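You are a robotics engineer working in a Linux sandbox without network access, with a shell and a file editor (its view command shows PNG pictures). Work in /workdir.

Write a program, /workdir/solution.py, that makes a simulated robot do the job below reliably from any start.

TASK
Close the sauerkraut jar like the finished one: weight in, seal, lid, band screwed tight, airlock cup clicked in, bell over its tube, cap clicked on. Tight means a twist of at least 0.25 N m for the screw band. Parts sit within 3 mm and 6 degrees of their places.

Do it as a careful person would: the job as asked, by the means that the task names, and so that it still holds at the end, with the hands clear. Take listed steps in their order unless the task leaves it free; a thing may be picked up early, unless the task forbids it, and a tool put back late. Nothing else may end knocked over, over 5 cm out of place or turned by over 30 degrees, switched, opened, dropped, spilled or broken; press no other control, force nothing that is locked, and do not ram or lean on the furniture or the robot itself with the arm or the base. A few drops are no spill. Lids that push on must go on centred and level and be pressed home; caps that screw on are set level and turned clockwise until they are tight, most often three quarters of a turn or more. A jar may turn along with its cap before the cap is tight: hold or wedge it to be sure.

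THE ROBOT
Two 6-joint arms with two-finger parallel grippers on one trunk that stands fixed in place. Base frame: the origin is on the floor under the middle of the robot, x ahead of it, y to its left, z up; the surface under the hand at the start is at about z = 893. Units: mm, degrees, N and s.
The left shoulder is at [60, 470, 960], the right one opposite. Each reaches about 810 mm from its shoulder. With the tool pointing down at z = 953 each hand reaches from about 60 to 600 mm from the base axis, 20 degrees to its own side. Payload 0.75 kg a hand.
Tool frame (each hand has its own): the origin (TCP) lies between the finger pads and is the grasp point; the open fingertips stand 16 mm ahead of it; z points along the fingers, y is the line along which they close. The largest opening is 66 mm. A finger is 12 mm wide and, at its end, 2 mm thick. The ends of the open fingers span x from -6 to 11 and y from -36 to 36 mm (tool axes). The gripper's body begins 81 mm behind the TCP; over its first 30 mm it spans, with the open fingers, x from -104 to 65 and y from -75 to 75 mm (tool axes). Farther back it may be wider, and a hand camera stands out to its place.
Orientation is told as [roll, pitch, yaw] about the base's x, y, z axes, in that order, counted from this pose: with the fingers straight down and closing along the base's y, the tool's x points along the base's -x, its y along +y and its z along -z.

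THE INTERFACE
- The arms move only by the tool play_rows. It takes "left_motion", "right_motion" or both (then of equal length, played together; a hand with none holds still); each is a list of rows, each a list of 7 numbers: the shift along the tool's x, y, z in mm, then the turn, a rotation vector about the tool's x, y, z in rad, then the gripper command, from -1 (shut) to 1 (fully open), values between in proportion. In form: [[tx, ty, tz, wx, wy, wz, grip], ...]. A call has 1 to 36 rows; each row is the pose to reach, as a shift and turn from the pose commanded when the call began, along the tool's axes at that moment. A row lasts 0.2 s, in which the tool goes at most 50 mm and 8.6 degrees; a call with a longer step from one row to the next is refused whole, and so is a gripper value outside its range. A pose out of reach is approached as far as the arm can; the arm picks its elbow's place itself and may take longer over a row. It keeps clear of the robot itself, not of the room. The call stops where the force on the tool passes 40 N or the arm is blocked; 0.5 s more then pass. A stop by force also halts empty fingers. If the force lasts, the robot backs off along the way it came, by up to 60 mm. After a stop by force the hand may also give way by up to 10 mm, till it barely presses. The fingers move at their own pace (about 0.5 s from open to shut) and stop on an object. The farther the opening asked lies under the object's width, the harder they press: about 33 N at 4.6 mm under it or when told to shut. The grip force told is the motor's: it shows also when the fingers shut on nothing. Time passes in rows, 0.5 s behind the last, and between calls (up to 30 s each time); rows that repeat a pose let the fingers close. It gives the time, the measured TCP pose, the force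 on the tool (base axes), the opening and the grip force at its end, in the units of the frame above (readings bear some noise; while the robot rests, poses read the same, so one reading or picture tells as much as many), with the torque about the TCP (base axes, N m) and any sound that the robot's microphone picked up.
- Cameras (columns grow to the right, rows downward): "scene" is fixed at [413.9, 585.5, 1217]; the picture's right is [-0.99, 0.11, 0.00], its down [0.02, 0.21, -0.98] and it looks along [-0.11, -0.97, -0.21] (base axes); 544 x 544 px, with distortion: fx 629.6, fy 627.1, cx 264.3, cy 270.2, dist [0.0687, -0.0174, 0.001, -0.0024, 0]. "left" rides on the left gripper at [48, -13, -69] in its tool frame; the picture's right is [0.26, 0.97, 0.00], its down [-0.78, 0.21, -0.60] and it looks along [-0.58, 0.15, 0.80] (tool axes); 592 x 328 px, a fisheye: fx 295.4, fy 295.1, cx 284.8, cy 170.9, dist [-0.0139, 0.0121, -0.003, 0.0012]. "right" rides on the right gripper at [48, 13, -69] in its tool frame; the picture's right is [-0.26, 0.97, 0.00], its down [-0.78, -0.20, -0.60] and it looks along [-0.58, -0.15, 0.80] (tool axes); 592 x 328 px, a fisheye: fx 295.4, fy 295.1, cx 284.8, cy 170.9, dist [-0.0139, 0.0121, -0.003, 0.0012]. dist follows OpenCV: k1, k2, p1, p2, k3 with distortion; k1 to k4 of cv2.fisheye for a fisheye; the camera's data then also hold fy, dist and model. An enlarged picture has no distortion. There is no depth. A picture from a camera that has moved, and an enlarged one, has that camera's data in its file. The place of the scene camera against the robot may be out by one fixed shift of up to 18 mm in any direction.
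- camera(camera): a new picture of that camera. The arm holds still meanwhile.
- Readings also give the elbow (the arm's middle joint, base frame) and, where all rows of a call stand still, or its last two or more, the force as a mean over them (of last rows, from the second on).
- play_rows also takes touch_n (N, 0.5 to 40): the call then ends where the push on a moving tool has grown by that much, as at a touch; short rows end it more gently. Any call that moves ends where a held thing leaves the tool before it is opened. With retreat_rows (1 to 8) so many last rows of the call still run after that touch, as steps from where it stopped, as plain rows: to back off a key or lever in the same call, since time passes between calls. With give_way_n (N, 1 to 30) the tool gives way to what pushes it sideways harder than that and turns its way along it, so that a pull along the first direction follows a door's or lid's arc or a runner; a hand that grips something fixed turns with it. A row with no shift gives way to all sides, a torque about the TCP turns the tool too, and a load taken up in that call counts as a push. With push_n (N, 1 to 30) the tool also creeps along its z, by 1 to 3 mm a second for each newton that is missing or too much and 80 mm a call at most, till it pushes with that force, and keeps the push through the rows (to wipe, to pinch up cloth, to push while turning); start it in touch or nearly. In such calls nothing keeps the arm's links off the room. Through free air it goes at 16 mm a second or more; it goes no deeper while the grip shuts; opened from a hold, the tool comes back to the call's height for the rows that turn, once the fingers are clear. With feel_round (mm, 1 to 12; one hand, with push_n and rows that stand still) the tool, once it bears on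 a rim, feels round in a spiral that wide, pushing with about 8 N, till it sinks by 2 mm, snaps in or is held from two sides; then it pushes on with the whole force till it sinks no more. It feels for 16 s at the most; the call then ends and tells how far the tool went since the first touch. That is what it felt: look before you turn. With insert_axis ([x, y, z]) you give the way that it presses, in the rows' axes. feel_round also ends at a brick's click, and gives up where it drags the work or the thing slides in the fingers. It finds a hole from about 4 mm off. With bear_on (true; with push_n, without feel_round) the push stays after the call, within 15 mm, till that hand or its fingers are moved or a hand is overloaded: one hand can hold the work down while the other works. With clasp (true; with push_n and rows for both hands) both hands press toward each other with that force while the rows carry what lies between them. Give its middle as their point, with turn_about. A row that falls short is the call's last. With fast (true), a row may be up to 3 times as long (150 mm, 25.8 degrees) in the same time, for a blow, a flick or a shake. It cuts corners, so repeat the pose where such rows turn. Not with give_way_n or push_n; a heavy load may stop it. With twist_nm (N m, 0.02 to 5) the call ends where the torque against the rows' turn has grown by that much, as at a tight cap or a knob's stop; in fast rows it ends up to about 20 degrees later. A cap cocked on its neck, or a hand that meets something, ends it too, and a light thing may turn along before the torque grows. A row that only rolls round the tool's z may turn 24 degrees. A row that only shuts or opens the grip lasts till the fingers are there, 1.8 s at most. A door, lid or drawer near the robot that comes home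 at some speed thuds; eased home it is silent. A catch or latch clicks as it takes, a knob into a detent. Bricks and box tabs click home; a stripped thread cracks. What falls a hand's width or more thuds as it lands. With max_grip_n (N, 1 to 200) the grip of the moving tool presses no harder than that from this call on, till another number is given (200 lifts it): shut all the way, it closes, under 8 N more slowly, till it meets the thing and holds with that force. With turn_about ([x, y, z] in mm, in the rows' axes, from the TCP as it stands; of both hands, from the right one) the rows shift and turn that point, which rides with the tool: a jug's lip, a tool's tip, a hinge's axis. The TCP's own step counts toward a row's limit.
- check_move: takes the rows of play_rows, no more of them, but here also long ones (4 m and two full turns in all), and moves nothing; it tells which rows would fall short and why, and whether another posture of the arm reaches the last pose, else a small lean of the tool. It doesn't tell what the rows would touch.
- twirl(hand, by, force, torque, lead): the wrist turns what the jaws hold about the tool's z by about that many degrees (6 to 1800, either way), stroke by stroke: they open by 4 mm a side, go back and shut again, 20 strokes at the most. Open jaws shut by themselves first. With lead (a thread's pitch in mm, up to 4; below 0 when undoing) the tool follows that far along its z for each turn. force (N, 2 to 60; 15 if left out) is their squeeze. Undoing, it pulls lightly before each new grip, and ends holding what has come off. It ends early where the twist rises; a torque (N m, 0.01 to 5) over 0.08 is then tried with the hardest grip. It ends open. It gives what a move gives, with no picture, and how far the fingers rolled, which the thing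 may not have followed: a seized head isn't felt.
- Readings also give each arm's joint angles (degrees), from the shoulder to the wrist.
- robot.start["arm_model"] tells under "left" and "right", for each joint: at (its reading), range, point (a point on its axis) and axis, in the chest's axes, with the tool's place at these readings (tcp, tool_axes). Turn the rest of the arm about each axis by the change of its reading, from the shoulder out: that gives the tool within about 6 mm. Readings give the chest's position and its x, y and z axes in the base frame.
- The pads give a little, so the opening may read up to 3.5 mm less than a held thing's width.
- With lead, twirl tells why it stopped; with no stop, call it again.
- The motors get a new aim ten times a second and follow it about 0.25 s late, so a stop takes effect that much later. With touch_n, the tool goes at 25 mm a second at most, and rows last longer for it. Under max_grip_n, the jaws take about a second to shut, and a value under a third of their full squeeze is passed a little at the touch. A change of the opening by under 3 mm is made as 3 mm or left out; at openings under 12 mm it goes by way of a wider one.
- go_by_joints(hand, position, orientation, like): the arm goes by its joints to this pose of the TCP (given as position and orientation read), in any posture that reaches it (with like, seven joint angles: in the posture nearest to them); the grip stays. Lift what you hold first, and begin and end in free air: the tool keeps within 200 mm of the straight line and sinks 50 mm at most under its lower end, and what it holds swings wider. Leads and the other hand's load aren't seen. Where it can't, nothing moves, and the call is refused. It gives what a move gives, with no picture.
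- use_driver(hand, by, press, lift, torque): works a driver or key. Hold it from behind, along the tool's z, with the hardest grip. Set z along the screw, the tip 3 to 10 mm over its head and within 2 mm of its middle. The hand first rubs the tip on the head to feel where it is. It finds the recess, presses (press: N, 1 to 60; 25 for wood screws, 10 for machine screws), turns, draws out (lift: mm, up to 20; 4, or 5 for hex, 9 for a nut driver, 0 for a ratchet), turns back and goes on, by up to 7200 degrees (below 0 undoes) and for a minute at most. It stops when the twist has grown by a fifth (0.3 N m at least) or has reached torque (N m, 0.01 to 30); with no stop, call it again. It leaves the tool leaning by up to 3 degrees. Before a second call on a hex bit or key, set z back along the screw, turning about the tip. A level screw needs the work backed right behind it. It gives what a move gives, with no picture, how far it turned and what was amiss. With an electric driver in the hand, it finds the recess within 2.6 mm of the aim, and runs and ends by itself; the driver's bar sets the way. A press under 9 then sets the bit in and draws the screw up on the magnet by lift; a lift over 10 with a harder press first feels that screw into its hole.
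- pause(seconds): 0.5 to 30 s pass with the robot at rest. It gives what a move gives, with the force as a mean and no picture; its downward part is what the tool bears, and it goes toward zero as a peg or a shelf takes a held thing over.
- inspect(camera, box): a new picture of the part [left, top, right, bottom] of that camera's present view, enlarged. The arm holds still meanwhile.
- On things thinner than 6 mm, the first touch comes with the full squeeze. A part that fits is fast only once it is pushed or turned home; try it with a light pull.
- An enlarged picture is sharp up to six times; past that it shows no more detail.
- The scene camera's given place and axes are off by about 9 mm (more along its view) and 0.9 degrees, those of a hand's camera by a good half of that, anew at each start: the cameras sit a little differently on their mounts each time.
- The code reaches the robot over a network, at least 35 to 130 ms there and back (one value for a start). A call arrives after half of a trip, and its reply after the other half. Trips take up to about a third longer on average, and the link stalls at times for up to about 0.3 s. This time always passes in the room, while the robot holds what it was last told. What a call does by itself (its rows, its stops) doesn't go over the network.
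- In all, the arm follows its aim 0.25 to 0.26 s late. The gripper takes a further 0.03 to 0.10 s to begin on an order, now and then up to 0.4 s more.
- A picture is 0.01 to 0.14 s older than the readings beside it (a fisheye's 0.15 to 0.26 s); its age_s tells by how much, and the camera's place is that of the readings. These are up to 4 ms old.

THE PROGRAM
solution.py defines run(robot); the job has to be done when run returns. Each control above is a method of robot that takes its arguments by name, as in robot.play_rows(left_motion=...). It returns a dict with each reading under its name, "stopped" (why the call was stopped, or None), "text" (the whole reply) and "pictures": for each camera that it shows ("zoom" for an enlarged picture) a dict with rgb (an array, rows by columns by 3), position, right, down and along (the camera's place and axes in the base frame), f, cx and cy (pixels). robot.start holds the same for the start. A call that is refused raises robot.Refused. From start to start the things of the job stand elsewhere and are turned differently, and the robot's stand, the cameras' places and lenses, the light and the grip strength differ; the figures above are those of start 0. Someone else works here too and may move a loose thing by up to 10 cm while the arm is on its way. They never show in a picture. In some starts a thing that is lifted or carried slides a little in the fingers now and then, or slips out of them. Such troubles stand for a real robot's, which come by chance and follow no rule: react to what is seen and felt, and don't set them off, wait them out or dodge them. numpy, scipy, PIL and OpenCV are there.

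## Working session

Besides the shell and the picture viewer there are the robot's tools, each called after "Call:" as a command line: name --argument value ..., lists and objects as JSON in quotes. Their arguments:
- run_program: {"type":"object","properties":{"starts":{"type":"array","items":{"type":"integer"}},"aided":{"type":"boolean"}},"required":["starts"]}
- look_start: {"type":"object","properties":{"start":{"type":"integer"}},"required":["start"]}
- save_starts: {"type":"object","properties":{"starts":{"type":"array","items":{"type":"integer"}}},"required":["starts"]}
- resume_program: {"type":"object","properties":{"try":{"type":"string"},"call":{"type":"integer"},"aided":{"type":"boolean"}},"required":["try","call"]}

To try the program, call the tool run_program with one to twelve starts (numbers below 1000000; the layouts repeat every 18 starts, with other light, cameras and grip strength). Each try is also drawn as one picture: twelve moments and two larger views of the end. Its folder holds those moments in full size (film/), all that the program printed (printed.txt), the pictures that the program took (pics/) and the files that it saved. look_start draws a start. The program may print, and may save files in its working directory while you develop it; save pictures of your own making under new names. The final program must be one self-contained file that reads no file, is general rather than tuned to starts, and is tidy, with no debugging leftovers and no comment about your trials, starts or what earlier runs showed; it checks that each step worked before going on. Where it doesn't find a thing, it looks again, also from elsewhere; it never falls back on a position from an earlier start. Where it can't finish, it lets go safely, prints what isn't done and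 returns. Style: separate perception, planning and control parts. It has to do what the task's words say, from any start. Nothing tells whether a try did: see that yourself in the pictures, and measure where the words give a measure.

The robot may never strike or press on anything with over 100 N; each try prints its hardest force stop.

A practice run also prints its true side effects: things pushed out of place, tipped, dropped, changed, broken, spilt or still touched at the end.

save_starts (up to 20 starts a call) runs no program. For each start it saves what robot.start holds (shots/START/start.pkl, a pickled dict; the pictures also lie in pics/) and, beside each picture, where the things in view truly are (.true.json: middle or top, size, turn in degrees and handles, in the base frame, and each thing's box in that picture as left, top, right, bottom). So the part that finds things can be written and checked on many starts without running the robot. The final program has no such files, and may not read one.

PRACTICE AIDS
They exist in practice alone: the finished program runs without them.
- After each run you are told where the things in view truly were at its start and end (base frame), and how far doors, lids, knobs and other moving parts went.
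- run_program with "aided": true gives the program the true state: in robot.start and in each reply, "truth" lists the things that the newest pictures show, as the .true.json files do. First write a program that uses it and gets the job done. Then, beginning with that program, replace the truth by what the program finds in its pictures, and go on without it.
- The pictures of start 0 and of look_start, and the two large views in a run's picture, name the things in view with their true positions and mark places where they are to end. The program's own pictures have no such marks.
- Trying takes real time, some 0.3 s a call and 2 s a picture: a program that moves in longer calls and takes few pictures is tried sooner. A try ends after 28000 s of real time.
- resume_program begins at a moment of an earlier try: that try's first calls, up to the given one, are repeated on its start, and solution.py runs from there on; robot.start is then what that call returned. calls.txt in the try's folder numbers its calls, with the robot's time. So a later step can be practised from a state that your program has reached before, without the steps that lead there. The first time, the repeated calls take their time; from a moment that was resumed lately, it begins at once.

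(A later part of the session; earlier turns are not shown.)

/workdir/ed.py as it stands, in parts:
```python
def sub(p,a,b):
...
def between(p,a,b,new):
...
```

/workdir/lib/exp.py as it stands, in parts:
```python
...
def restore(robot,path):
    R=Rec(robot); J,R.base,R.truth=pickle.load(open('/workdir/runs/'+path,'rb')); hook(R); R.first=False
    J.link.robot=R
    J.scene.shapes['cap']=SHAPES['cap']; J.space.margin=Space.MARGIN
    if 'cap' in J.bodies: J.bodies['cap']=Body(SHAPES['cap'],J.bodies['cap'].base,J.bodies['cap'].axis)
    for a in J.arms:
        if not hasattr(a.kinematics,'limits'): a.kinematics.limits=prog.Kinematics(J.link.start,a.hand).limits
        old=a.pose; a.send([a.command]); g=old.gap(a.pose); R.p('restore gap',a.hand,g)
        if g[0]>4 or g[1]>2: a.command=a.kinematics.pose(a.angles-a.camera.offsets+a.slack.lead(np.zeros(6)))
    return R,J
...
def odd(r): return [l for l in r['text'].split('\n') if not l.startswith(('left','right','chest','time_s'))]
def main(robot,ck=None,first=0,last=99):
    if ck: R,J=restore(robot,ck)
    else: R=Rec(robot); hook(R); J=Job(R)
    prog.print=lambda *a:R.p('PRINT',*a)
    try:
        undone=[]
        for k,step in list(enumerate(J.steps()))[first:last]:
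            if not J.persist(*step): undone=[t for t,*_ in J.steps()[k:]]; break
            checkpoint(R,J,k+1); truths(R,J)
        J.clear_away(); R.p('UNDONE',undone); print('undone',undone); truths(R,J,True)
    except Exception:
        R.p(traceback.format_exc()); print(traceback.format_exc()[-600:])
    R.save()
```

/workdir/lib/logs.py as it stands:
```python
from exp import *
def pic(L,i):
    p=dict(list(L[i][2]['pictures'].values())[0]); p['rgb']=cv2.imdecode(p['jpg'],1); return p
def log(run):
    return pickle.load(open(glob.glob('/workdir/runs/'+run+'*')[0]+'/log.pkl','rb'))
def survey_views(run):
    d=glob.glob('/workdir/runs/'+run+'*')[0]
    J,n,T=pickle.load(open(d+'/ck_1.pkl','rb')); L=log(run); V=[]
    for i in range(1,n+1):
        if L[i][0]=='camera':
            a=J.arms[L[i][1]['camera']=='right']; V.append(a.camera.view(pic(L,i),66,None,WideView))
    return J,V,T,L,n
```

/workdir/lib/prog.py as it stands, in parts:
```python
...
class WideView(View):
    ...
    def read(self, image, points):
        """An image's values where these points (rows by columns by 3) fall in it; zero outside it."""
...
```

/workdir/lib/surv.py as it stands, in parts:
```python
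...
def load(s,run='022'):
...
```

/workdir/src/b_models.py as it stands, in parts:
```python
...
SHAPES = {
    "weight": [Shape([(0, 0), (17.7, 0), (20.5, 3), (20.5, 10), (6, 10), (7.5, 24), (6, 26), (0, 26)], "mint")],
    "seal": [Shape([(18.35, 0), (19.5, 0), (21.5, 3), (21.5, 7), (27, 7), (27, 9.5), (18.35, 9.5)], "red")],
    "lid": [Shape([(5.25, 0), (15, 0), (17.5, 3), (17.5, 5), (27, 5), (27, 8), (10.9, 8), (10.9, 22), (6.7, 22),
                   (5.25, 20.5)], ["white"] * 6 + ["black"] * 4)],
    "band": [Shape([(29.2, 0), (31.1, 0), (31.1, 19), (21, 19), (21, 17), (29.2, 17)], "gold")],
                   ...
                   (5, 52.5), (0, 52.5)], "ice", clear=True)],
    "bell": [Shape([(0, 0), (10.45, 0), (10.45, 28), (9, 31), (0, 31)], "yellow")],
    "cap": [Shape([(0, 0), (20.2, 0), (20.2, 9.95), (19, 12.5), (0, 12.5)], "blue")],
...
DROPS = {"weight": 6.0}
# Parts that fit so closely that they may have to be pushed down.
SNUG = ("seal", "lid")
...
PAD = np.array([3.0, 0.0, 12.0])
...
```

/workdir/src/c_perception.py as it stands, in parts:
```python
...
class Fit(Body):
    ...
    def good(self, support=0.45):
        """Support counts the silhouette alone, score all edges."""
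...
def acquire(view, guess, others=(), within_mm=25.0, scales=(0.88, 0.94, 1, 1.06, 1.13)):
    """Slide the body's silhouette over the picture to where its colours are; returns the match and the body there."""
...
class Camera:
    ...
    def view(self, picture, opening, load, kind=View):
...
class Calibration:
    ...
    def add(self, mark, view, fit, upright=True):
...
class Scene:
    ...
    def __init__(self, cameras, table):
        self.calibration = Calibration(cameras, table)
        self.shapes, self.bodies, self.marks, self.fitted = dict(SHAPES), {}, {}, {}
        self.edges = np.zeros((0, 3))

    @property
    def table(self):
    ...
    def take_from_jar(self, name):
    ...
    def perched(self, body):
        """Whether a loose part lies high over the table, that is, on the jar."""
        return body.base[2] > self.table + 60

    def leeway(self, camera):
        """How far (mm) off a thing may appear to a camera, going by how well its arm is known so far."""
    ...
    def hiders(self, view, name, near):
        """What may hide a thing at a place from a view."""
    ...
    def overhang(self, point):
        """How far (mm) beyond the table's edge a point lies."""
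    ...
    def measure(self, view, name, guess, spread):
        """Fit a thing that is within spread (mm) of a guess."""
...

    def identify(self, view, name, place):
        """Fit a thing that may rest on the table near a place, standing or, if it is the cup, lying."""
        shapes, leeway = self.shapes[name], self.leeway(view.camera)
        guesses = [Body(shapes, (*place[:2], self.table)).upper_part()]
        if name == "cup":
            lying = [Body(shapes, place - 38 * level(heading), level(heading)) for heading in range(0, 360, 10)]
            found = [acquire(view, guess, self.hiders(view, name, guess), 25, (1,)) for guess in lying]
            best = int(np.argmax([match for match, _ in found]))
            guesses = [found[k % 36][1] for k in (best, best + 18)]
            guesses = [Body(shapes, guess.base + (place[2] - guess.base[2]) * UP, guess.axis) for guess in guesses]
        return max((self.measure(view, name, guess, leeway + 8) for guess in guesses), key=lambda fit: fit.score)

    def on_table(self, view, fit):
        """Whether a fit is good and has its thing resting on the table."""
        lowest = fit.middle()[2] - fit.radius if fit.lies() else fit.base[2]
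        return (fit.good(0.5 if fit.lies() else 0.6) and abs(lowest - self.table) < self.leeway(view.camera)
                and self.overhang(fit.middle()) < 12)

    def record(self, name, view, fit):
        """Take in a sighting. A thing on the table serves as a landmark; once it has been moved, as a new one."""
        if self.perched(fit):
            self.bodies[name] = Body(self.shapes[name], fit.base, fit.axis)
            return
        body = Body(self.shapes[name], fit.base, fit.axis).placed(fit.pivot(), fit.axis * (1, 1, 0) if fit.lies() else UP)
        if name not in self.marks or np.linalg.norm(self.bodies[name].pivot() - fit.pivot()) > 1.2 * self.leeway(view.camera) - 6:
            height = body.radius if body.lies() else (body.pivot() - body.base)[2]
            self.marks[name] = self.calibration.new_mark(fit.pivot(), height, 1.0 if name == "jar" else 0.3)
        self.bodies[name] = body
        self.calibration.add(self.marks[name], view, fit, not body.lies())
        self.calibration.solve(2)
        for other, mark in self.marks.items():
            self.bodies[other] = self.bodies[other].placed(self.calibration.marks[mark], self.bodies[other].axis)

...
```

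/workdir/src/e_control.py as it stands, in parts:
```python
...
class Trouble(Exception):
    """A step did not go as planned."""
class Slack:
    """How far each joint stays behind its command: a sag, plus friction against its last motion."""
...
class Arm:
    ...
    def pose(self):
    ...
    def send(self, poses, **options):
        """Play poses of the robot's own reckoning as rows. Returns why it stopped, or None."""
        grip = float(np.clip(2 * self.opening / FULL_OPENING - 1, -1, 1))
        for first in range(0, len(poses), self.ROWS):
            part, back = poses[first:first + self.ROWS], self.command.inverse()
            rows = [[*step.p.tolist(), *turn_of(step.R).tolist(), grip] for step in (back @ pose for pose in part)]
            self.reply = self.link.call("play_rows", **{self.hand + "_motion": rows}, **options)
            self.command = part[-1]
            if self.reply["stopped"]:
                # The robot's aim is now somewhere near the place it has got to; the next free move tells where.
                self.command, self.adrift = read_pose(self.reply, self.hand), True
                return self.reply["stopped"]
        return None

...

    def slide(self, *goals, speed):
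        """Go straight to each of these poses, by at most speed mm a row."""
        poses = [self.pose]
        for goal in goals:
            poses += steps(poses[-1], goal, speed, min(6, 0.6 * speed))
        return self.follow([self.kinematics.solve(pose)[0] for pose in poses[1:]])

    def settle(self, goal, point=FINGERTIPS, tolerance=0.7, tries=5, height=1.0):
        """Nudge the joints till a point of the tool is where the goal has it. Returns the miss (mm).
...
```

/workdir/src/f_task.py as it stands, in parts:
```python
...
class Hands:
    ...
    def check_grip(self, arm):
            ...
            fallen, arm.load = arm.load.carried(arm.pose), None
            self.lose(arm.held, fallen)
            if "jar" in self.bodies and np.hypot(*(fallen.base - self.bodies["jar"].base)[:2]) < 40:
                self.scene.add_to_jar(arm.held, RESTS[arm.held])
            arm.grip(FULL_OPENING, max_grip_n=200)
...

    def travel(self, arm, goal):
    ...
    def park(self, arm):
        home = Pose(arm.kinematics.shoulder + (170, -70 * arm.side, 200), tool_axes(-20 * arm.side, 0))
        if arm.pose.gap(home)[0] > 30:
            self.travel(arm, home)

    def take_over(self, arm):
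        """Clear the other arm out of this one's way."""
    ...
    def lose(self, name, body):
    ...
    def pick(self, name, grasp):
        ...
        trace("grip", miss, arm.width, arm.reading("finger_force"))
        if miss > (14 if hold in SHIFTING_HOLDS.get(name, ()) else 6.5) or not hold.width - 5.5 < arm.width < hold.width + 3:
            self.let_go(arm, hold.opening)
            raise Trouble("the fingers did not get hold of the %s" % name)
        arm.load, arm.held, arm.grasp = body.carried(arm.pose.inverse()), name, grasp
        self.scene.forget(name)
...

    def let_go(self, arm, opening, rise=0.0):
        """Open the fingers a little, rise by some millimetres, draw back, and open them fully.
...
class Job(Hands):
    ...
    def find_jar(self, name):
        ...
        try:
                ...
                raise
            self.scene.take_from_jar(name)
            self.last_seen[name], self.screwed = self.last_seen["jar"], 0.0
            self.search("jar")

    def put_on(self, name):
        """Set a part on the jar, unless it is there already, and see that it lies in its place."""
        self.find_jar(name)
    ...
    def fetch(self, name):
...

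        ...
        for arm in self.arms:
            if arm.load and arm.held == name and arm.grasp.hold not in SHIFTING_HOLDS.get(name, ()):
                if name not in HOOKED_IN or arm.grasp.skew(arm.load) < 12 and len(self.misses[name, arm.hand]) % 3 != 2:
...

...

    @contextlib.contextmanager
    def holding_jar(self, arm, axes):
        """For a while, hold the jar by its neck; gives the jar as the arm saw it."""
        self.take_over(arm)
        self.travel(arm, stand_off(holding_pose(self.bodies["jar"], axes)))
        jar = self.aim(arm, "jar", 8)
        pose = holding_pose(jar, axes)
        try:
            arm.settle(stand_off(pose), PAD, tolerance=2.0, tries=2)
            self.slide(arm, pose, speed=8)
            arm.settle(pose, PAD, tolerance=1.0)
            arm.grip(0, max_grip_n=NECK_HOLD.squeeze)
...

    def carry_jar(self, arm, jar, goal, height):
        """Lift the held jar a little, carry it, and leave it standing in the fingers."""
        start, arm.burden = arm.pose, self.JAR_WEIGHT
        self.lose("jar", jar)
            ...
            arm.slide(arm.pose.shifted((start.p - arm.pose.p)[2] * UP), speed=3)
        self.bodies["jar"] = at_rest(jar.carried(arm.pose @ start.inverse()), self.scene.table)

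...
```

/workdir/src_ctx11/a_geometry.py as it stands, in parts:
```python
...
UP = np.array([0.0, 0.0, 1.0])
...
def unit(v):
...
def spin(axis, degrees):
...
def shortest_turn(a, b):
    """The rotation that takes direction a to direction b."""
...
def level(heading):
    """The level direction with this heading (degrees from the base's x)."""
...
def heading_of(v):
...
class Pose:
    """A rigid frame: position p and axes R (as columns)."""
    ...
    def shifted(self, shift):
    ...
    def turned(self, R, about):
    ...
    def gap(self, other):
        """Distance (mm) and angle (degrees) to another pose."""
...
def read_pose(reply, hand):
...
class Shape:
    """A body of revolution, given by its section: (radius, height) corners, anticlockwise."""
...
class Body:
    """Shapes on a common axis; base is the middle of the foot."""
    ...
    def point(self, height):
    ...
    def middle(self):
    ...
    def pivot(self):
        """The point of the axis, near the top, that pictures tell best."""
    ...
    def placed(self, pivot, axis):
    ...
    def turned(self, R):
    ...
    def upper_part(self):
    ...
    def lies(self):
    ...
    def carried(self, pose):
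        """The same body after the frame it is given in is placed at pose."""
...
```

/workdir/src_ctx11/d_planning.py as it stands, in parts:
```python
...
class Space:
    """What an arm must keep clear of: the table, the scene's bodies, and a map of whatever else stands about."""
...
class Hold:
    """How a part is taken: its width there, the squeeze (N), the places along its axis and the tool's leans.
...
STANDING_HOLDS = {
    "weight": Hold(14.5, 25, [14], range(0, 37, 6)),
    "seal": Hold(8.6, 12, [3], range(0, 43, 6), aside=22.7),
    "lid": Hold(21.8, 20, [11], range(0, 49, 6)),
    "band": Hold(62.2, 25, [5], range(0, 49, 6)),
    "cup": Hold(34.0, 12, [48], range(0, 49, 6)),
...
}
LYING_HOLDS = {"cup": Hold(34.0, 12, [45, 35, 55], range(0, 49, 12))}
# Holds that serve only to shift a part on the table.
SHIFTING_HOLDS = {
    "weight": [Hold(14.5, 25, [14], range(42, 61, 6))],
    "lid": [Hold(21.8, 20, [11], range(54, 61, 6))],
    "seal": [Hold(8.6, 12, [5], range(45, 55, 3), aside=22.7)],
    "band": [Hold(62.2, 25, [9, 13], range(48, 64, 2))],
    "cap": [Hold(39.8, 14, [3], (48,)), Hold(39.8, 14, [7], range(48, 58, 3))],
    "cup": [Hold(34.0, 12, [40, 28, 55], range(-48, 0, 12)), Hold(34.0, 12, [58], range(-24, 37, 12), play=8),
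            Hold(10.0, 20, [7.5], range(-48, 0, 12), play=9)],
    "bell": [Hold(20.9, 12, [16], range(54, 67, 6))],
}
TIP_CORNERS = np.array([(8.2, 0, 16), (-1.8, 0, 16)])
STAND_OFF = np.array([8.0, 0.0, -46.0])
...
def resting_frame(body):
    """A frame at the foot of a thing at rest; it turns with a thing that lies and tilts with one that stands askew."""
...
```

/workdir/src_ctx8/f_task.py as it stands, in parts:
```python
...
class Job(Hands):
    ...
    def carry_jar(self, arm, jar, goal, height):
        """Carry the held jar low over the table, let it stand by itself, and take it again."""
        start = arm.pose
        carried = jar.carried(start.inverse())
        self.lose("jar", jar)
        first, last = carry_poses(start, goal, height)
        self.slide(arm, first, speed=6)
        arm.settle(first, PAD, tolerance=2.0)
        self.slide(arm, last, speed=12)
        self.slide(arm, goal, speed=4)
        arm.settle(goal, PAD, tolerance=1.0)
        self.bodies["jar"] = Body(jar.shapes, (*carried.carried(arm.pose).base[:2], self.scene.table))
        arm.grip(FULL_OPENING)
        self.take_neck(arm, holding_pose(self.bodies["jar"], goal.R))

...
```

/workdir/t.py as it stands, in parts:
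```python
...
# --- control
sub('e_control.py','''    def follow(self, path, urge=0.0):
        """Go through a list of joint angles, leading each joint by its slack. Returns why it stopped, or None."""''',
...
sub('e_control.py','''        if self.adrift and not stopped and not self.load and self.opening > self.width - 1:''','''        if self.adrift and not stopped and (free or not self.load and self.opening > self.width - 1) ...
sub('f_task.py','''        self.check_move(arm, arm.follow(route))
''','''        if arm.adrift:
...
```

```bash
cd /workdir && ls runs/058_start83/ov | sed -n '/^34/,/^37/p' | tr '\n' ' '; python3 - <<'E'
import cv2,numpy as np,glob
ims=[cv2.resize(cv2.imread(glob.glob('runs/058_start83/ov/%d_*'%k)[0]),(500,500)) for k in (355,358,361)]
cv2.imwrite('/tmp/t.png',np.hstack(ims))
E
sed -n 245,327p src/d_planning.py; sed -n 378,470p src/d_planning.py
```

```text
343_held.jpg 355_cup.jpg 358_cup.jpg 361_cup.jpg 365_cup.jpg 366_cup.jpg 369_cup.jpg 370_cup.jpg def resting_frame(body):
    """A frame at the foot of a thing at rest; it turns with a thing that lies and tilts with one that stands askew."""
    return Pose(body.base, spin(UP, heading_of(body.axis)) if body.lies() else shortest_turn(UP, body.axis))


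def at_rest(body, table):
    """A body as it settles on the table under where it is."""
    axis, height = (unit(body.axis * (1, 1, 0)), body.radius) if body.lies() else (UP, body.height / 2)
    return Body(body.shapes, np.r_[body.middle()[:2], table + height] - body.height / 2 * axis, axis)


def lowest_tip(axes):
    """The corner of the shut fingertips that is lowest with these tool axes."""
    return TIP_CORNERS[np.argmin(TIP_CORNERS @ axes[2])]


def upright_grasp(body, height, axes, aside=0.0):
    """The tool's pose for taking a standing part with these axes and the fingertips at this height."""
    pose = Pose(-axes @ (PAD + (0, aside, 0)), axes)
    return resting_frame(body) @ pose.shifted((height - pose.apply(lowest_tip(axes))[2]) * UP)


def grasp_groups(body, hold, outward):
    """Lists of (cost, pose) for taking a part; within a list it sits alike in the fingers."""
    for (rank, place), lean, side in itertools.product(enumerate(hold.places), hold.leans, (0, 180)):
        if body.lies():
            axes = tool_axes(heading_of(-body.axis), lean, side)
            pose = Pose(body.point(place) - axes @ (PAD - (0, 0, 1)), axes)
            if body.distance(pose.apply(FINGER_POINTS + (0, hold.width / 2 + 1, 0))).min() > 0.8:
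                yield [(2 * rank + 0.1 * abs(abs(lean) - 24) + 0.2 * abs(roll),
                        pose.turned(spin(body.axis, roll), body.base)) for roll in range(-40, 41, 8)]
        else:
            for aside in {hold.aside, -hold.aside}:
                yield [(2 * rank + 0.25 * lean + 0.04 * abs(swing) + side / 18,
                        upright_grasp(body, place, tool_axes(outward + swing, lean, side), aside))
                       for swing in (-7, 7, *range(-120, 121, 15))]


def stand_off(pose, share=1.0):
    """The pose from which the tool comes to a grasp, with the part in view."""
    return pose @ Pose(share * STAND_OFF)


def load_pose(load, axes, foot):
    """The tool's pose, with axes near these, that has a load upright with its foot at a point."""
    axes = shortest_turn(axes @ load.axis, UP) @ axes
    return Pose(foot - axes @ load.base, axes)


def plan_settings(space, kinematics, load, axes, opening):
    """(cost, axes) for the headings in which a load, held with these tool axes, can be set on the jar."""
    jar, found = space.bodies["jar"], []
    axes = load_pose(load, axes, jar.base).R
    outward = heading_of(jar.base - kinematics.shoulder) - heading_of(axes[:, 2] - 0.01 * axes[:, 0])
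    for swing in range(-75, 76, 15):
        pose = load_pose(load, spin(UP, outward + swing) @ axes, jar.point(jar.height - 12))
        cost = posture_cost(space, kinematics, [pose, pose.shifted(40 * UP)], opening, ("jar",), load)
        found.append((cost + 0.05 * abs(swing), pose.R))
    return cheapest(found)


def plan_lookout(space, arm, axes):
    """A pose near the one for setting the load on, from which the camera has a good view of the jar's top."""
    jar, found = space.bodies["jar"], []
    points = jar.upper_part().hull()
    points = points[points[:, 2] > jar.base[2] + jar.height - 30]
    above, sideways = load_pose(arm.load, axes, jar.point(jar.height + 24)), unit(axes[:, 1] * (1, 1, 0))
    for pitch, back, aside in itertools.product((0, 15, 30), (0, 30, 60), (0, -36, 36)):
        pose = above.turned(spin(sideways, pitch), above.apply(arm.load.base))
        pose = pose.shifted(back * np.cross(UP, sideways) + aside * sideways)
        hiders = [Blocks(pose, both_fingers(FINGER_BLOCK, arm.width)), arm.load.carried(pose)]
        cost = 40 * max(0.8 - arm.camera.share_in_sight(pose, points, hiders), 0) + 0.12 * pitch + 0.05 * (back + abs(aside))
        found.append((cost + posture_cost(space, arm.kinematics, [pose], arm.width, (), arm.load), pose))
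    return next((pose for _, pose in cheapest(found)), above)


def release_height(jar, load, axes, opening, name):
    """The lowest height of a load's foot at which the opened fingers are still clear of the jar."""
    fingers, height = np.concatenate(both_fingers(FINGER_POINTS, opening)), jar.height + 2
    lowest = RESTS[name] + DROPS.get(name, 0) + 1
    while height > lowest and jar.distance(load_pose(load, axes, jar.point(height - 0.5)).apply(fingers)).min() > 1.5:
        height -= 0.5
    return height

def onward_cost(space, arm, load, axes, opening):
    """The cost of setting a load on the jar. The tilt of a clear one can't be told if the camera sees it end-on."""
    slant = angle_between(load.axis, load.middle() - arm.camera.mount.p)
    end_on = max(45 - min(slant, 180 - slant), 0) * load.shapes[0].clear
    return next((cost + 0.8 * end_on for cost, _ in plan_settings(space, arm.kinematics, load, axes, opening)), np.inf)


def plan_grasps(space, arms, name, for_jar):
    """(cost, grasp) for the ways to take a part, either to set it on the jar or just to shift it."""
    body, found = space.bodies[name], []
    holds = [(LYING_HOLDS if body.lies() else STANDING_HOLDS)[name]] + ([] if for_jar else SHIFTING_HOLDS.get(name, []))
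    for arm, hold in itertools.product(arms, holds):
        kinematics = arm.kinematics
        for group in grasp_groups(body, hold, heading_of(body.base - kinematics.shoulder)):
            cost, pose = best_of(group, functools.partial(grasp_cost, space, kinematics, hold=hold, name=name))
            if pose:
                if for_jar:
                    cost += onward_cost(space, arm, body.carried(pose.inverse()), pose.R, hold.opening)
                found.append((cost, Grasp(arm, hold, body, pose)))
    return cheapest(found)


def spread_out(spots, costs, count, apart):
    """The indices of the cheapest spots that lie some way apart."""
    taken = []
    for k in np.argsort(costs):
        if len(taken) < count and all(np.linalg.norm(spots[k] - spots[other]) > apart for other in taken):
            taken.append(k)
    return taken


def plan_landings(space, name, grasp):
    """(cost, body, pose) for handy places on the table where a part taken with this grasp can be put down."""
    body, kinematics, found = at_rest(grasp.body, space.scene.table), grasp.arm.kinematics, []
    spots, room = space.spots(footprint(body) + 16, (name,))
    costs = (0.3 * np.maximum(75 - room, 0) + 0.01 * np.linalg.norm(spots - body.base, axis=1)
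             + 0.08 * np.abs(np.linalg.norm((spots - kinematics.shoulder)[:, :2], axis=1) - 450))
    for k in spread_out(spots, costs, 10, 35):
        outward = heading_of(spots[k] - kinematics.shoulder) - heading_of(body.base - kinematics.shoulder)
        options = []
        for swing in range(-180, 180, 30):
            move = Pose().turned(spin(UP, outward + swing), body.middle()).shifted((spots[k] - body.middle()) * (1, 1, 0))
            there, pose = body.carried(move), move @ grasp.pose(body)
            cost = costs[k] + grasp_cost(space, kinematics, pose, grasp.hold, name) + 0.01 * abs(swing)
            if body.lies():
                cost += 0.08 * angle_between(there.axis, (kinematics.shoulder - spots[k]) * (1, 1, 0))
            options.append((cost, there, pose))
        found += cheapest(options)[:1 + body.lies()]
    return cheapest(found)


def plan_rest(space, arm, pose):
    """The tool's pose near this one that has the load just over the table, as level as the arm can hold it there."""
    held, table = arm.load.carried(pose), space.scene.table
    righting = turn_of(shortest_turn(held.axis, at_rest(held, table).axis))
    for share in (1, 0.7, 0.4, 0):
        rest = pose.turned(turn(share * righting), held.middle())
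        rest = rest.shifted((table + 0.5 - arm.load.carried(rest).hull(24)[:, 2].min()) * UP)
        if np.isfinite(posture_cost(space, arm.kinematics, [rest], arm.width, (arm.held,))):
            break
    return rest


def plan_stagings(space, arms, name):
    """(cost, grasp, pose) for shifting a part to a place from which it can be taken to the jar."""
    found = []
    for taking, grasp in plan_grasps(space, arms, name, False)[:4]:
        for landing, there, pose in plan_landings(space, name, grasp)[:4]:
            with space.supposing(**{name: there}):
                onward = plan_grasps(space, arms, name, True)
            if onward:
                found.append((taking + 0.3 * landing + onward[0][0], grasp, pose))
                if onward[0][0] < 14:
                    return cheapest(found)
    return cheapest(found)


# ---------------------------------------------------------------- screwing and pressing

NECK_HEIGHT = 98.0
NECK_HOLD = Hold(54.0, 200, [NECK_HEIGHT], ())
# Leans and rolls of a hand that takes the jar by its neck: those that fit under a band, and steeper ones.
SIDE_GRIPS, STEEP_GRIPS = ((90, 0), (84, 0), (72, 180)), ((72, 0), (60, 0))
TURNING_HEIGHT = 20.0
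ROLL_LIMIT = 160.0
CARRY_HEIGHTS = (6.0, 55.0)
# The space that the turning hand sweeps over the jar: radius, from height, to height.
SWEEP = ((46, 150, 199), (82, 199, 228), (121, 228, 400))


def turning_pose(kinematics, jar, foot):
    """The tool upright over the jar, rolled back for a stroke, to hold the band with its foot at this height."""
```

View /tmp/t.png

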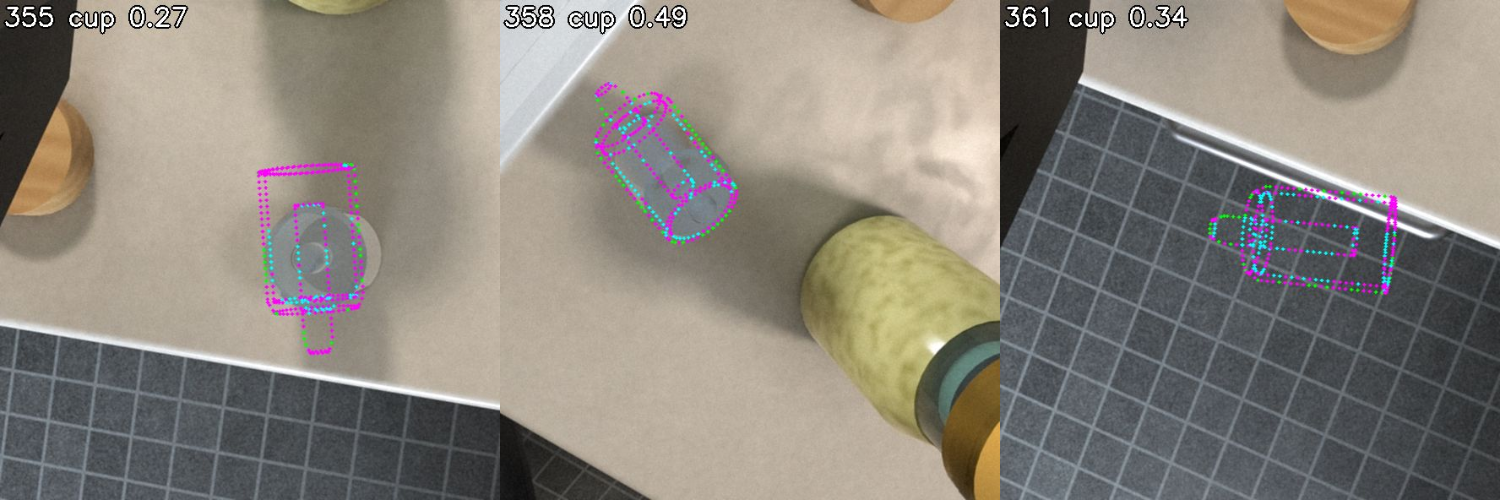

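```bash
cd /workdir && cat > t_slip.py <<'E'
import sys,re; sys.path.insert(0,'/workdir/lib')
from logs import *
n=0
for d in sorted(glob.glob('/workdir/runs/0*')):
    try: out=open(d+'/out.txt').read()
    except Exception: continue
    full='restore gap' not in out; n+=full and 'CHECKPOINT 8' in out
    ev=[m for m in re.finditer(r'\[(\d+)\] EVENT.*held thing left',out)]
    if not ev: continue
    try: L=pickle.load(open(d+'/log.pkl','rb'))
    except Exception: continue
    m=re.match(r'\[(\d+)\] restore gap',out); base=int(m.group(1))-1 if m else 0
    for m in ev:
        k=int(m.group(1))-base
        g=re.findall(r'\] (?:load (\w+)|(neck))',out[:m.start()]); 
        if not g: continue
        part=g[-1][0] or 'jar'
        def tt(r):
            for i in r:
                if 0<=i<len(L):
                    T={NAMES.get(t['name']):t for t in (L[i][2].get('truth') or [])}
                    if part in T: return T[part]['centre'],T[part]['tilt']
        print(d[-12:],'full' if full else 'res ',k,part,tt(range(k-1,k-6,-1)),'->',tt(range(k+2,k+25)),re.findall(r'UNDONE (.{0,30})',out))
print(n)
E
python3 t_slip.py
```

```text
s/038_start8 full 141 seal ([445.0, -100.0, 909.0], 3) -> ([419.0, -57.0, 898.0], 0) ['[]']
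/044_start34 full 360 cup ([382.0, -73.0, 1057.0], 2) -> ([378.0, -69.0, 1056.0], 0) ['[]']
/044_start34 full 361 cup ([376.0, -67.0, 1057.0], 4) -> ([378.0, -69.0, 1056.0], 0) ['[]']
/045_start41 full 224 jar ([381.0, 65.0, 956.0], 0) -> None ["['jar within reach of both han"]
/058_start71 full 134 jar ([386.0, 63.0, 959.0], 7) -> ([393.0, 61.0, 955.0], 0) ["['band screwed tight', 'cup cl"]
/058_start83 full 344 cup ([366.0, 203.0, 928.0], 91) -> ([409.0, 232.0, 925.0], 180) ["['cup clicked in', 'bell over "]
33
```

```bash
cd /workdir && sed -n 249,314p src/a_geometry.py; grep -n "lies()" src/*.py; grep -n "def tool_axes" -A8 src/a_geometry.py; grep -n "def shortest_turn" -A8 src/a_geometry.py; grep -n "def footprint" -A5 src/*.py; grep -n "def plan_overlooks" -A22 src/d_planning.py; head -20 src/a_geometry.py
```

```text
class Body:
    """Shapes on a common axis; base is the middle of the foot."""

    def __init__(self, shapes, base, axis=UP):
        self.shapes, self.base, self.axis = shapes, np.array(base, float), unit(axis)
        corners = np.concatenate([shape.corners for shape in shapes])
        self.radius, self.height, self.low = *corners.max(0), corners[:, 1].min()

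    def frame(self):
        return Pose(self.base, np.array([*across(self.axis), self.axis]).T)

    def point(self, height):
        return self.base + height * self.axis

    def middle(self):
        return self.point((self.low + self.height) / 2)

    def pivot(self):
        """The point of the axis, near the top, that pictures tell best."""
        return self.point(max(0.75 * self.height, self.height - 16))

    def placed(self, pivot, axis):
        return Body(self.shapes, pivot - (self.pivot() - self.base) @ self.axis * unit(axis), axis)

    def turned(self, R):
        return self.carried(Pose().turned(R, self.middle()))

    def opaque(self):
        return Body([Shape(shape.corners, shape.colours) for shape in self.shapes], self.base, self.axis)

    def tilt(self):
        return angle_between(self.axis, UP)

    def upper_part(self):
        return Body(self.shapes[-3:], self.base, self.axis)

    def lies(self):
        return abs(self.axis[2]) < 0.7

    def carried(self, pose):
        """The same body after the frame it is given in is placed at pose."""
        return Body(self.shapes, pose.apply(self.base), pose.R @ self.axis)

    def hull(self, count=12):
        """Points round the body's rims."""
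        phi = np.linspace(0, 2 * np.pi, count, endpoint=False)
        return self.frame().apply(np.concatenate([revolve(c, phi) for s in self.shapes for c in s.corners]))

    def distance(self, points):
        local = self.frame().local(points)
        return np.min([shape.distance(local) for shape in self.shapes], axis=0)

    def depth(self, origins, directions, clear=False):
        """How far rays go before an opaque part of the body stops them, or with clear, any part."""
        frame = self.frame()
        o, d = frame.local(origins), directions @ frame.R
        return np.min([np.full(len(d), np.inf)] + [s.hits(o, d)[0] for s in self.shapes if clear or not s.clear], axis=0)

    def colours_seen(self, eye, directions):
        """The colour that each ray meets; an opaque part shows through a clear one."""
        frame, colours, depths = self.frame(), [np.full(len(directions), "")], [np.full(len(directions), 1e9)]
        for shape in self.shapes:
            depth, face = shape.hits(frame.local(eye)[None], directions @ frame.R)
            colours.append(np.array(shape.colours)[face])
            depths.append(depth + 1e3 * shape.clear)
        return np.choose(np.argmin(depths, axis=0), colours)
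src/c_perception.py:654:        doubt = Doubt((spread, spread, 1.5), (1, 1, 8)) if guess.lies() else Doubt(spread, 1.5 if name == "jar" else 4)
src/c_perception.py:688:        lowest = fit.middle()[2] - fit.radius if fit.lies() else fit.base[2]
src/c_perception.py:689:        return (fit.good(0.5 if fit.lies() else 0.6) and abs(lowest - self.table) < self.leeway(view.camera)
src/c_perception.py:697:        body = Body(self.shapes[name], fit.base, fit.axis).placed(fit.pivot(), fit.axis * (1, 1, 0) if fit.lies() else UP)
src/c_perception.py:699:            height = body.radius if body.lies() else (body.pivot() - body.base)[2]
src/c_perception.py:702:        self.calibration.add(self.marks[name], view, fit, not body.lies())
src/d_planning.py:72:    return np.hypot(body.radius, body.lies() * body.height / 2)
src/d_planning.py:247:    return Pose(body.base, spin(UP, heading_of(body.axis)) if body.lies() else shortest_turn(UP, body.axis))
src/d_planning.py:252:    axis, height = (unit(body.axis * (1, 1, 0)), body.radius) if body.lies() else (UP, body.height / 2)
src/d_planning.py:270:        if body.lies():
src/d_planning.py:389:    holds = [(LYING_HOLDS if body.lies() else STANDING_HOLDS)[name]] + ([] if for_jar else SHIFTING_HOLDS.get(name, []))
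src/d_planning.py:423:            if body.lies():
src/d_planning.py:426:        found += cheapest(options)[:1 + body.lies()]
60:def tool_axes(heading, lean, roll=0.0):
61-    """Axes of a tool that leans from the vertical toward a heading and is rolled about itself."""
62-    return spin(UP, heading) @ spin((0, -1, 0), lean) @ TOOL_DOWN @ spin(UP, roll)
63-
64-
65-class Pose:
66-    """A rigid frame: position p and axes R (as columns)."""
67-
68-    def __init__(self, p=(0, 0, 0), R=np.eye(3)):
40:def shortest_turn(a, b):
41-    """The rotation that takes direction a to direction b."""
42-    return spin(unit(np.cross(a, b)), angle_between(a, b))
43-
44-
45-def across(axis):
46-    """Two unit vectors square to an axis."""
47-    u = unit(np.cross(axis, np.eye(3)[np.argmin(np.abs(axis))]))
48-    return u, np.cross(axis, u)
src/d_planning.py:70:def footprint(body):
src/d_planning.py-71-    """The radius of the table that a body takes up."""
src/d_planning.py-72-    return np.hypot(body.radius, body.lies() * body.height / 2)
src/d_planning.py-73-
src/d_planning.py-74-
src/d_planning.py-75-# ---------------------------------------------------------------- routes
189:def plan_overlooks(space, arms, place):
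190-    """(arm, pose) for a few clear views of a place from high above, each from another side."""
191-    found, chosen = [], []
192-    for arm, swing, lean, roll in itertools.product(arms, (-35, 0, 35), range(0, 61, 12), (-150, -90, 0, 90, 150)):
193-        axes = tool_axes(heading_of(place - arm.kinematics.shoulder) + swing, lean, roll)
194-        along, eye = axes @ arm.camera.mount.R[:, 2], axes @ arm.camera.mount.p
195-        if angle_between(along, -UP) < 55:
196-            pose = Pose(place - eye - along * (place[2] - eye[2] - OVERHEAD) / along[2], axes)
197-            sight_line = place + np.linspace(0.2, 1, 16)[:, None] * (pose.p + eye - place)
198-            cost = posture_cost(space, arm.kinematics, [pose], FULL_OPENING, ()) + 0.3 * angle_between(along, -UP)
199-            found.append((cost + max(25 - space.distance(sight_line), 0) + 0.01 * arm.pose.gap(pose)[0], arm, pose))
200-    for _, arm, pose in cheapest(found):
201-        if all(np.linalg.norm(pose.p - other.p) > 110 for _, other in chosen):
202-            chosen.append((arm, pose))
203-    return chosen
204-
205-
206-# ---------------------------------------------------------------- grasps
207-
208-class Hold:
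209-    """How a part is taken: its width there, the squeeze (N), the places along its axis and the tool's leans.
210-
211-    A hold aside from the axis takes a ring by its wall."""
import collections
import contextlib
import functools
import itertools

import cv2
import numpy as np
from scipy import ndimage
from scipy.linalg import block_diag
from scipy.spatial import ConvexHull
from scipy.spatial.transform import Rotation

UP = np.array([0.0, 0.0, 1.0])
TOOL_DOWN = np.diag([-1.0, 1.0, -1.0])


# ================================================================ geometry

def unit(v):
    v = np.asarray(v, float)
```

```bash
cd /workdir && grep -h "examine .* cup" runs/04*/out.txt runs/058*/out.txt | awk '{print $(NF-2)"/"$(NF-1)}' | sort | tr '\n' ' '; echo; sed -n 60,72p src/d_planning.py; grep -n "def posture_cost" -A22 src/d_planning.py; cat ed.py
```

```text
0.33/0.3 0.46/0.51 0.49/0.39 0.57/0.61 0.6/0.61 0.63/0.56 0.65/0.63 0.68/0.55 0.73/0.68 0.74/0.57 0.75/0.56 0.75/0.66 0.75/0.66 0.76/0.57 0.76/0.64 0.76/0.65 0.76/0.68 0.76/0.68 0.77/0.62 0.77/0.66 0.78/0.64 0.79/0.56 0.8/0.59 0.82/0.68 0.83/0.69 0.83/0.71 0.85/0.61 0.86/0.69 0.86/0.73 0.87/0.69 0.89/0.67 0.9/0.69 0.91/0.74 0.92/0.73 0.93/0.73 0.94/0.69 0.94/0.72 
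        hand, table = tool.apply(HAND_POINTS), self.scene.table
        forearm = joints[2] + np.linspace(0, 1, 10)[:, None] * (joints[4] - joints[2])
        front = tool.apply(np.concatenate(both_fingers(FINGER_POINTS, opening) + ([load.hull()] if load else [])))
        room = min(self.distance(hand), self.distance(front, target), self.distance(forearm) - 32,
                   hand[:, 2].min() - table + 3)
        if target:
            return min(room, 8 * (front[:2 * len(FINGER_POINTS), 2].min() - table))
        return min(room, front[:, 2].min() - table)


def footprint(body):
    """The radius of the table that a body takes up."""
    return np.hypot(body.radius, body.lies() * body.height / 2)
149:def posture_cost(space, kinematics, poses, openings, target, load=None):
150-    """Low where the poses are well within reach and have room; infinite where they don't."""
151-    ease = min(kinematics.ease(pose) for pose in poses)
152-    if ease < 0:
153-        return np.inf
154-    room = np.inf
155-    for pose, opening in zip(poses, np.broadcast_to(openings, len(poses))):
156-        room = min(room, space.clearance(kinematics, kinematics.solve(pose)[0], opening, target, load))
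157-        if room < space.margin:
158-            return np.inf
159-    return 0.4 * max(25 - ease, 0) + 0.12 * max(20 - room, 0) ** 2
160-
161-
162-def cheapest(entries):
163-    """Those of these (cost, ...) entries that can be done, the cheapest first."""
164-    return sorted((entry for entry in entries if np.isfinite(entry[0])), key=lambda entry: entry[0])
165-
166-
167-def best_of(entries, further_cost, limit=np.inf):
168-    """The cheapest (cost, choice) entry under a limit, once a further cost of the choice is added; else (limit, None)."""
169-    best = (limit, None)
170-    for cost, choice in cheapest(entries):
171-        if cost < best[0]:
def sub(p,a,b):
    p='/workdir/src/'+p; s=open(p).read(); assert s.count(a)==1,(s.count(a),a); open(p,'w').write(s.replace(a,b))
def between(p,a,b,new):
    p='/workdir/src/'+p; s=open(p).read(); assert s.count(a)==1,(s.count(a),a); i=s.index(a); j=s.index(b,i+1) if b else len(s); open(p,'w').write(s[:i]+new+s[j:])
```

```bash
cd /workdir && cp -r src src_ctx12a && python3 - <<'E'
from ed import *
# slack
sub('a_geometry.py','import contextlib\n','import contextlib\nimport copy\n')
sub('e_control.py','''            self.command, self.adrift = read_pose(self.reply, self.hand), True
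            return "off its course"''','''            self.command, self.slack, self.adrift = read_pose(self.reply, self.hand), Slack(), True
            return "off its course"''')
sub('e_control.py','''    def slide(self, *goals, speed):
''','''    @contextlib.contextmanager
    def out_of_routine(self, burden=0.0):
        """For moves that mislead about the joints' slack: those near the shoulder, and those with a heavy burden (N)."""
        slack, self.burden = copy.deepcopy(self.slack), burden
        try:
            yield
        finally:
            self.slack, self.burden = slack, 0.0

    def slide(self, *goals, speed):
''')
sub('f_task.py','''        if arm.pose.gap(home)[0] > 30:
            self.travel(arm, home)
''','''        if arm.pose.gap(home)[0] > 30:
            with arm.out_of_routine():
                self.travel(arm, home)
''')
between('f_task.py','        start, arm.burden = arm.pose, self.JAR_WEIGHT','        self.bodies["jar"] = at_rest(jar.carried','''        start = arm.pose
        self.lose("jar", jar)
        try:
            with arm.out_of_routine(self.JAR_WEIGHT):
                self.slide(arm, start.shifted(height * UP), speed=4)
                arm.settle(start.shifted(height * UP), PAD, tolerance=4.0, tries=3)
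                self.slide(arm, goal.shifted(height * UP), speed=12)
                self.slide(arm, goal, speed=3)
        finally:
            arm.slide(arm.pose.shifted((start.p - arm.pose.p)[2] * UP), speed=3)
''')
# postures
sub('a_geometry.py','''        return abs(self.axis[2]) < 0.7
''','''        return abs(self.axis[2]) < 0.7

    def upside_down(self):
        return self.axis[2] <= -0.7

    def lower_end(self):
        return self.point(self.height * self.upside_down())

    def resting_axis(self):
        """The axis that it would have at rest on a level surface."""
        return unit(self.axis * (1, 1, 0)) if self.lies() else np.sign(self.axis[2]) * UP
''')
sub('b_models.py','''"bell": [Shape([(0, 0), (10.45, 0), (10.45, 28), (9, 31), (0, 31)], "yellow")],''',
 '''"bell": [Shape([(8.4, 0), (10.45, 0), (10.45, 28), (9, 31), (0, 31), (0, 29), (8.4, 29)], "yellow")],''')
sub('b_models.py','''# Parts that fit so closely''','''# Parts that are tall enough to land on their side or upside down when they fall.
TALL = ("cup", "bell")
# Parts that fit so closely''')
sub('c_perception.py','''        self.edges = np.zeros((0, 3))
''','''        self.edges, self.fallen = np.zeros((0, 3)), set()
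''')
sub('c_perception.py','return body.base[2] > self.table + 60','return body.lower_end()[2] > self.table + 60')
between('c_perception.py','    def identify(self, view, name, place):','        if name not in self.marks or np.linalg','''    def identify(self, view, name, place):
        """Fit a thing that rests on the table near a place. The cup lies; a tall part that has fallen may be any way up."""
        standing, tumbled = Body(self.shapes[name], (*place[:2], self.table)).upper_part(), name in self.fallen and name in TALL
        guesses = [] if name == "cup" else [standing]
        if name == "cup" or tumbled:
            guesses += self.lying_guesses(view, name, place)
        if tumbled:
            guesses.append(standing.turned(spin(level(0), 180)))
        return max((self.measure(view, name, guess, self.leeway(view.camera) + 8) for guess in guesses), key=lambda fit: fit.score)

    def lying_guesses(self, view, name, place):
        """A part on its side near a place, along the line that its colours suggest: one way round and the other."""
        part = Body(SHAPES[name], place)
        ways = [part.placed(place + 0.17 * part.height * level(heading), level(heading)) for heading in range(0, 360, 10)]
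        found = [acquire(view, guess, self.hiders(view, name, guess), 25, (1,)) for guess in ways]
        best = int(np.argmax([match for match, _ in found]))
        return [body.carried(Pose((self.table + part.radius - body.base[2]) * UP)) for _, body in (found[best], found[best - 18])]

    def on_table(self, view, fit):
        """Whether a fit is good and has its thing resting on the table."""
        lowest = fit.middle()[2] - fit.radius if fit.lies() else fit.lower_end()[2]
        return (fit.good(0.55 if fit.shapes[0].clear else 0.6) and abs(lowest - self.table) < self.leeway(view.camera)
                and self.overhang(fit.middle()) < 12)

    def record(self, name, view, fit):
        """Take in a sighting. A thing on the table serves as a landmark; once it has been moved, as a new one."""
        if self.perched(fit):
            self.bodies[name] = Body(self.shapes[name], fit.base, fit.axis)
            return
        body = Body(self.shapes[name], fit.base, fit.axis).placed(fit.pivot(), fit.resting_axis())
''')
sub('c_perception.py','(body.pivot() - body.base)[2]\n','(body.pivot() - body.lower_end())[2]\n')
sub('d_planning.py','''LYING_HOLDS = {"cup": Hold(34.0, 12, [45, 35, 55], range(0, 49, 12))}
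''','''LYING_HOLDS = {"cup": Hold(34.0, 12, [45, 35, 55], range(0, 49, 12)), "bell": Hold(20.9, 12, [22], (36, 48))}
# Holds for laying a part that stands upside down on its side.
TIPPING_HOLDS = {"cup": Hold(34.0, 12, [26], range(48, 67, 6)), "bell": Hold(20.9, 12, [12], range(48, 67, 6))}
''')
sub('d_planning.py','''    "bell": [Hold(20.9, 12, [16], range(54, 67, 6))],''','''    "bell": [Hold(20.9, 12, [16], range(54, 67, 6)), Hold(20.9, 12, [15], range(-48, 25, 12))],''')
between('d_planning.py','def resting_frame(body):','def lowest_tip','''def resting_frame(body):
    """A frame at the lower end of a thing at rest; it turns with a thing that lies and tilts with one that stands askew."""
    return Pose(body.lower_end(), spin(UP, heading_of(body.axis)) if body.lies() else shortest_turn(body.resting_axis(), body.axis))


def at_rest(body, table):
    """A body as it settles on the table under where it is."""
    axis, height = body.resting_axis(), body.radius if body.lies() else body.height / 2
    return Body(body.shapes, np.r_[body.middle()[:2], table + height] - body.height / 2 * axis, axis)


''')
sub('d_planning.py','''    holds = [(LYING_HOLDS if body.lies() else STANDING_HOLDS)[name]] + ([] if for_jar else SHIFTING_HOLDS.get(name, []))
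    for arm, hold in itertools.product(arms, holds):
''','''    for arm, hold in itertools.product(arms, holds_for(name, body, for_jar)):
''')
sub('d_planning.py','''def plan_grasps(space, arms, name, for_jar):''','''def holds_for(name, body, for_jar):
    """The holds that suit a part as it rests."""
    if body.upside_down():
        return [] if for_jar else [TIPPING_HOLDS[name]]
    return [(LYING_HOLDS if body.lies() else STANDING_HOLDS)[name]] + ([] if for_jar else SHIFTING_HOLDS.get(name, []))


def plan_grasps(space, arms, name, for_jar):''')
sub('d_planning.py','''    """(cost, body, pose) for handy places on the table where a part taken with this grasp can be put down."""
    body, kinematics, found = at_rest(grasp.body, space.scene.table), grasp.arm.kinematics, []
''','''    """(cost, body, pose) for handy places on the table where a part taken with this grasp can be put down.

    A part that was upside down is laid on its side."""
    body, kinematics, found = at_rest(grasp.body, space.scene.table), grasp.arm.kinematics, []
    tool = grasp.pose(body)
    if body.upside_down():
        tipping = Pose().turned(shortest_turn(tool.R[:, 2] * (1, 1, 0), -UP), body.middle()).shifted((body.radius - body.height / 2) * UP)
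        body, tool = body.carried(tipping), tipping @ tool
''')
sub('d_planning.py','there, pose = body.carried(move), move @ grasp.pose(body)','there, pose = body.carried(move), move @ tool')
sub('f_task.py','''            self.lose(arm.held, fallen)
''','''            self.lose(arm.held, fallen)
            self.scene.fallen.add(arm.held)
''')
sub('f_task.py','''        scene.take_from_jar(name)
        if best.good(0.55):
            self.bodies[name] = Body(SHAPES[name], best.base, best.axis)
        else:
''','''        scene.take_from_jar(name)
        scene.fallen.add(name)
        if best.good(0.55):
            self.bodies[name] = Body(SHAPES[name], best.base, best.axis)
        else:
''')
sub('f_task.py','''            self.let_go(arm, hold.opening)
            raise Trouble("the fingers did not get hold of the %s" % name)
''','''            if arm.width < 0.3 * hold.width:
                self.lose(name, body)
                self.scene.fallen.add(name)
            self.let_go(arm, hold.opening)
            raise Trouble("the fingers did not get hold of the %s" % name)
''')
sub('f_task.py','arm.grasp.hold not in SHIFTING_HOLDS.get(name, ()):','arm.grasp.hold in holds_for(name, arm.grasp.body, True):')
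E
grep -n "def angle_between" -A4 src/a_geometry.py; grep -n "def spin" -A4 src/a_geometry.py;  grep -n "def unit" -A4 src/a_geometry.py; grep -n "def turned" -A4 src/a_geometry.py | head -6; git diff --stat 2>/dev/null | tail -1; diff src_ctx12a/c_perception.py src/c_perception.py | head -40
```

```text
37:def angle_between(a, b):
38-    return float(np.degrees(np.arccos(np.clip(unit(a) @ unit(b), -1, 1))))
39-
40-
41-def shortest_turn(a, b):
33:def spin(axis, degrees):
34-    return turn(np.asarray(axis, float) * np.radians(degrees))
35-
36-
37-def angle_between(a, b):
20:def unit(v):
21-    v = np.asarray(v, float)
22-    return v / np.maximum(np.linalg.norm(v, axis=-1, keepdims=True), 1e-12)
23-
24-
87:    def turned(self, R, about):
88-        return Pose(about + R @ (self.p - about), R @ self.R)
89-
90-    def toward(self, other, share):
91-        return Pose(self.p + share * (other.p - self.p), self.R @ turn(share * turn_of(self.R.T @ other.R)))
--
587c587
<         self.edges = np.zeros((0, 3))
---
>         self.edges, self.fallen = np.zeros((0, 3)), set()
619c619
<         return body.base[2] > self.table + 60
---
>         return body.lower_end()[2] > self.table + 60
675,684c675,690
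<         """Fit a thing that may rest on the table near a place, standing or, if it is the cup, lying."""
<         shapes, leeway = self.shapes[name], self.leeway(view.camera)
<         guesses = [Body(shapes, (*place[:2], self.table)).upper_part()]
<         if name == "cup":
<             lying = [Body(shapes, place - 38 * level(heading), level(heading)) for heading in range(0, 360, 10)]
<             found = [acquire(view, guess, self.hiders(view, name, guess), 25, (1,)) for guess in lying]
<             best = int(np.argmax([match for match, _ in found]))
<             guesses = [found[k % 36][1] for k in (best, best + 18)]
<             guesses = [Body(shapes, guess.base + (place[2] - guess.base[2]) * UP, guess.axis) for guess in guesses]
<         return max((self.measure(view, name, guess, leeway + 8) for guess in guesses), key=lambda fit: fit.score)
---
>         """Fit a thing that rests on the table near a place. The cup lies; a tall part that has fallen may be any way up."""
>         standing, tumbled = Body(self.shapes[name], (*place[:2], self.table)).upper_part(), name in self.fallen and name in TALL
>         guesses = [] if name == "cup" else [standing]
>         if name == "cup" or tumbled:
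>             guesses += self.lying_guesses(view, name, place)
>         if tumbled:
>             guesses.append(standing.turned(spin(level(0), 180)))
>         return max((self.measure(view, name, guess, self.leeway(view.camera) + 8) for guess in guesses), key=lambda fit: fit.score)
> 
>     def lying_guesses(self, view, name, place):
>         """A part on its side near a place, along the line that its colours suggest: one way round and the other."""
>         part = Body(SHAPES[name], place)
>         ways = [part.placed(place + 0.17 * part.height * level(heading), level(heading)) for heading in range(0, 360, 10)]
>         found = [acquire(view, guess, self.hiders(view, name, guess), 25, (1,)) for guess in ways]
>         best = int(np.argmax([match for match, _ in found]))
>         return [body.carried(Pose((self.table + part.radius - body.base[2]) * UP)) for _, body in (found[best], found[best - 18])]
688,689c694,695
<         lowest = fit.middle()[2] - fit.radius if fit.lies() else fit.base[2]
<         return (fit.good(0.5 if fit.lies() else 0.6) and abs(lowest - self.table) < self.leeway(view.camera)
---
```

```bash
cd /workdir && python3 - <<'E'
from ed import *
between('d_planning.py','''    "cup": [Hold(34.0, 12, [40, 28, 55]''','TIP_CORNERS = ','''    "bell": [Hold(20.9, 12, [16], range(54, 67, 6))],
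}
LYING_SHIFTING_HOLDS = {
    "cup": [Hold(34.0, 12, [40, 28, 55], range(-48, 0, 12)), Hold(34.0, 12, [58], range(-24, 37, 12), play=8),
            Hold(10.0, 20, [7.5], range(-48, 0, 12), play=9)],
    "bell": [Hold(20.9, 12, [15], range(-48, 25, 12))],
}
''')
sub('d_planning.py','''    return [(LYING_HOLDS if body.lies() else STANDING_HOLDS)[name]] + ([] if for_jar else SHIFTING_HOLDS.get(name, []))
''','''    setting, shifting = (LYING_HOLDS, LYING_SHIFTING_HOLDS) if body.lies() else (STANDING_HOLDS, SHIFTING_HOLDS)
    return [setting[name]] + ([] if for_jar else shifting.get(name, []))
''')
sub('f_task.py','if miss > (14 if hold in SHIFTING_HOLDS.get(name, ()) else 6.5) or','if miss > (6.5 if hold in holds_for(name, body, True) else 14) or')
s=open('lib/exp.py').read()
s=s.replace("J.space.margin=Space.MARGIN","J.space.margin=Space.MARGIN; J.scene.fallen=getattr(J.scene,'fallen',set()); J.scene.shapes['bell']=SHAPES['bell']")
s=s.replace("def main(robot,ck=None,first=0,last=99):","def main(robot,ck=None,first=0,last=99,setup=None):")
s=s.replace("    try:\n        undone=[]\n","    try:\n        undone=[]\n        if setup: setup(R,J)\n")
open('lib/exp.py','w').write(s)
E
python3 build.py; cat > solution.py <<'E'
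import sys
sys.path.insert(0,'/workdir/lib')
from exp import *
def setup(R,J):
    J.lose('cup',Body(SHAPES['cup'],(405,228,893))); J.scene.fallen.add('cup')
def run(robot): main(robot,'058_start83/ck_5.pkl',5,6,setup)
E
```

```text
(no output)
```

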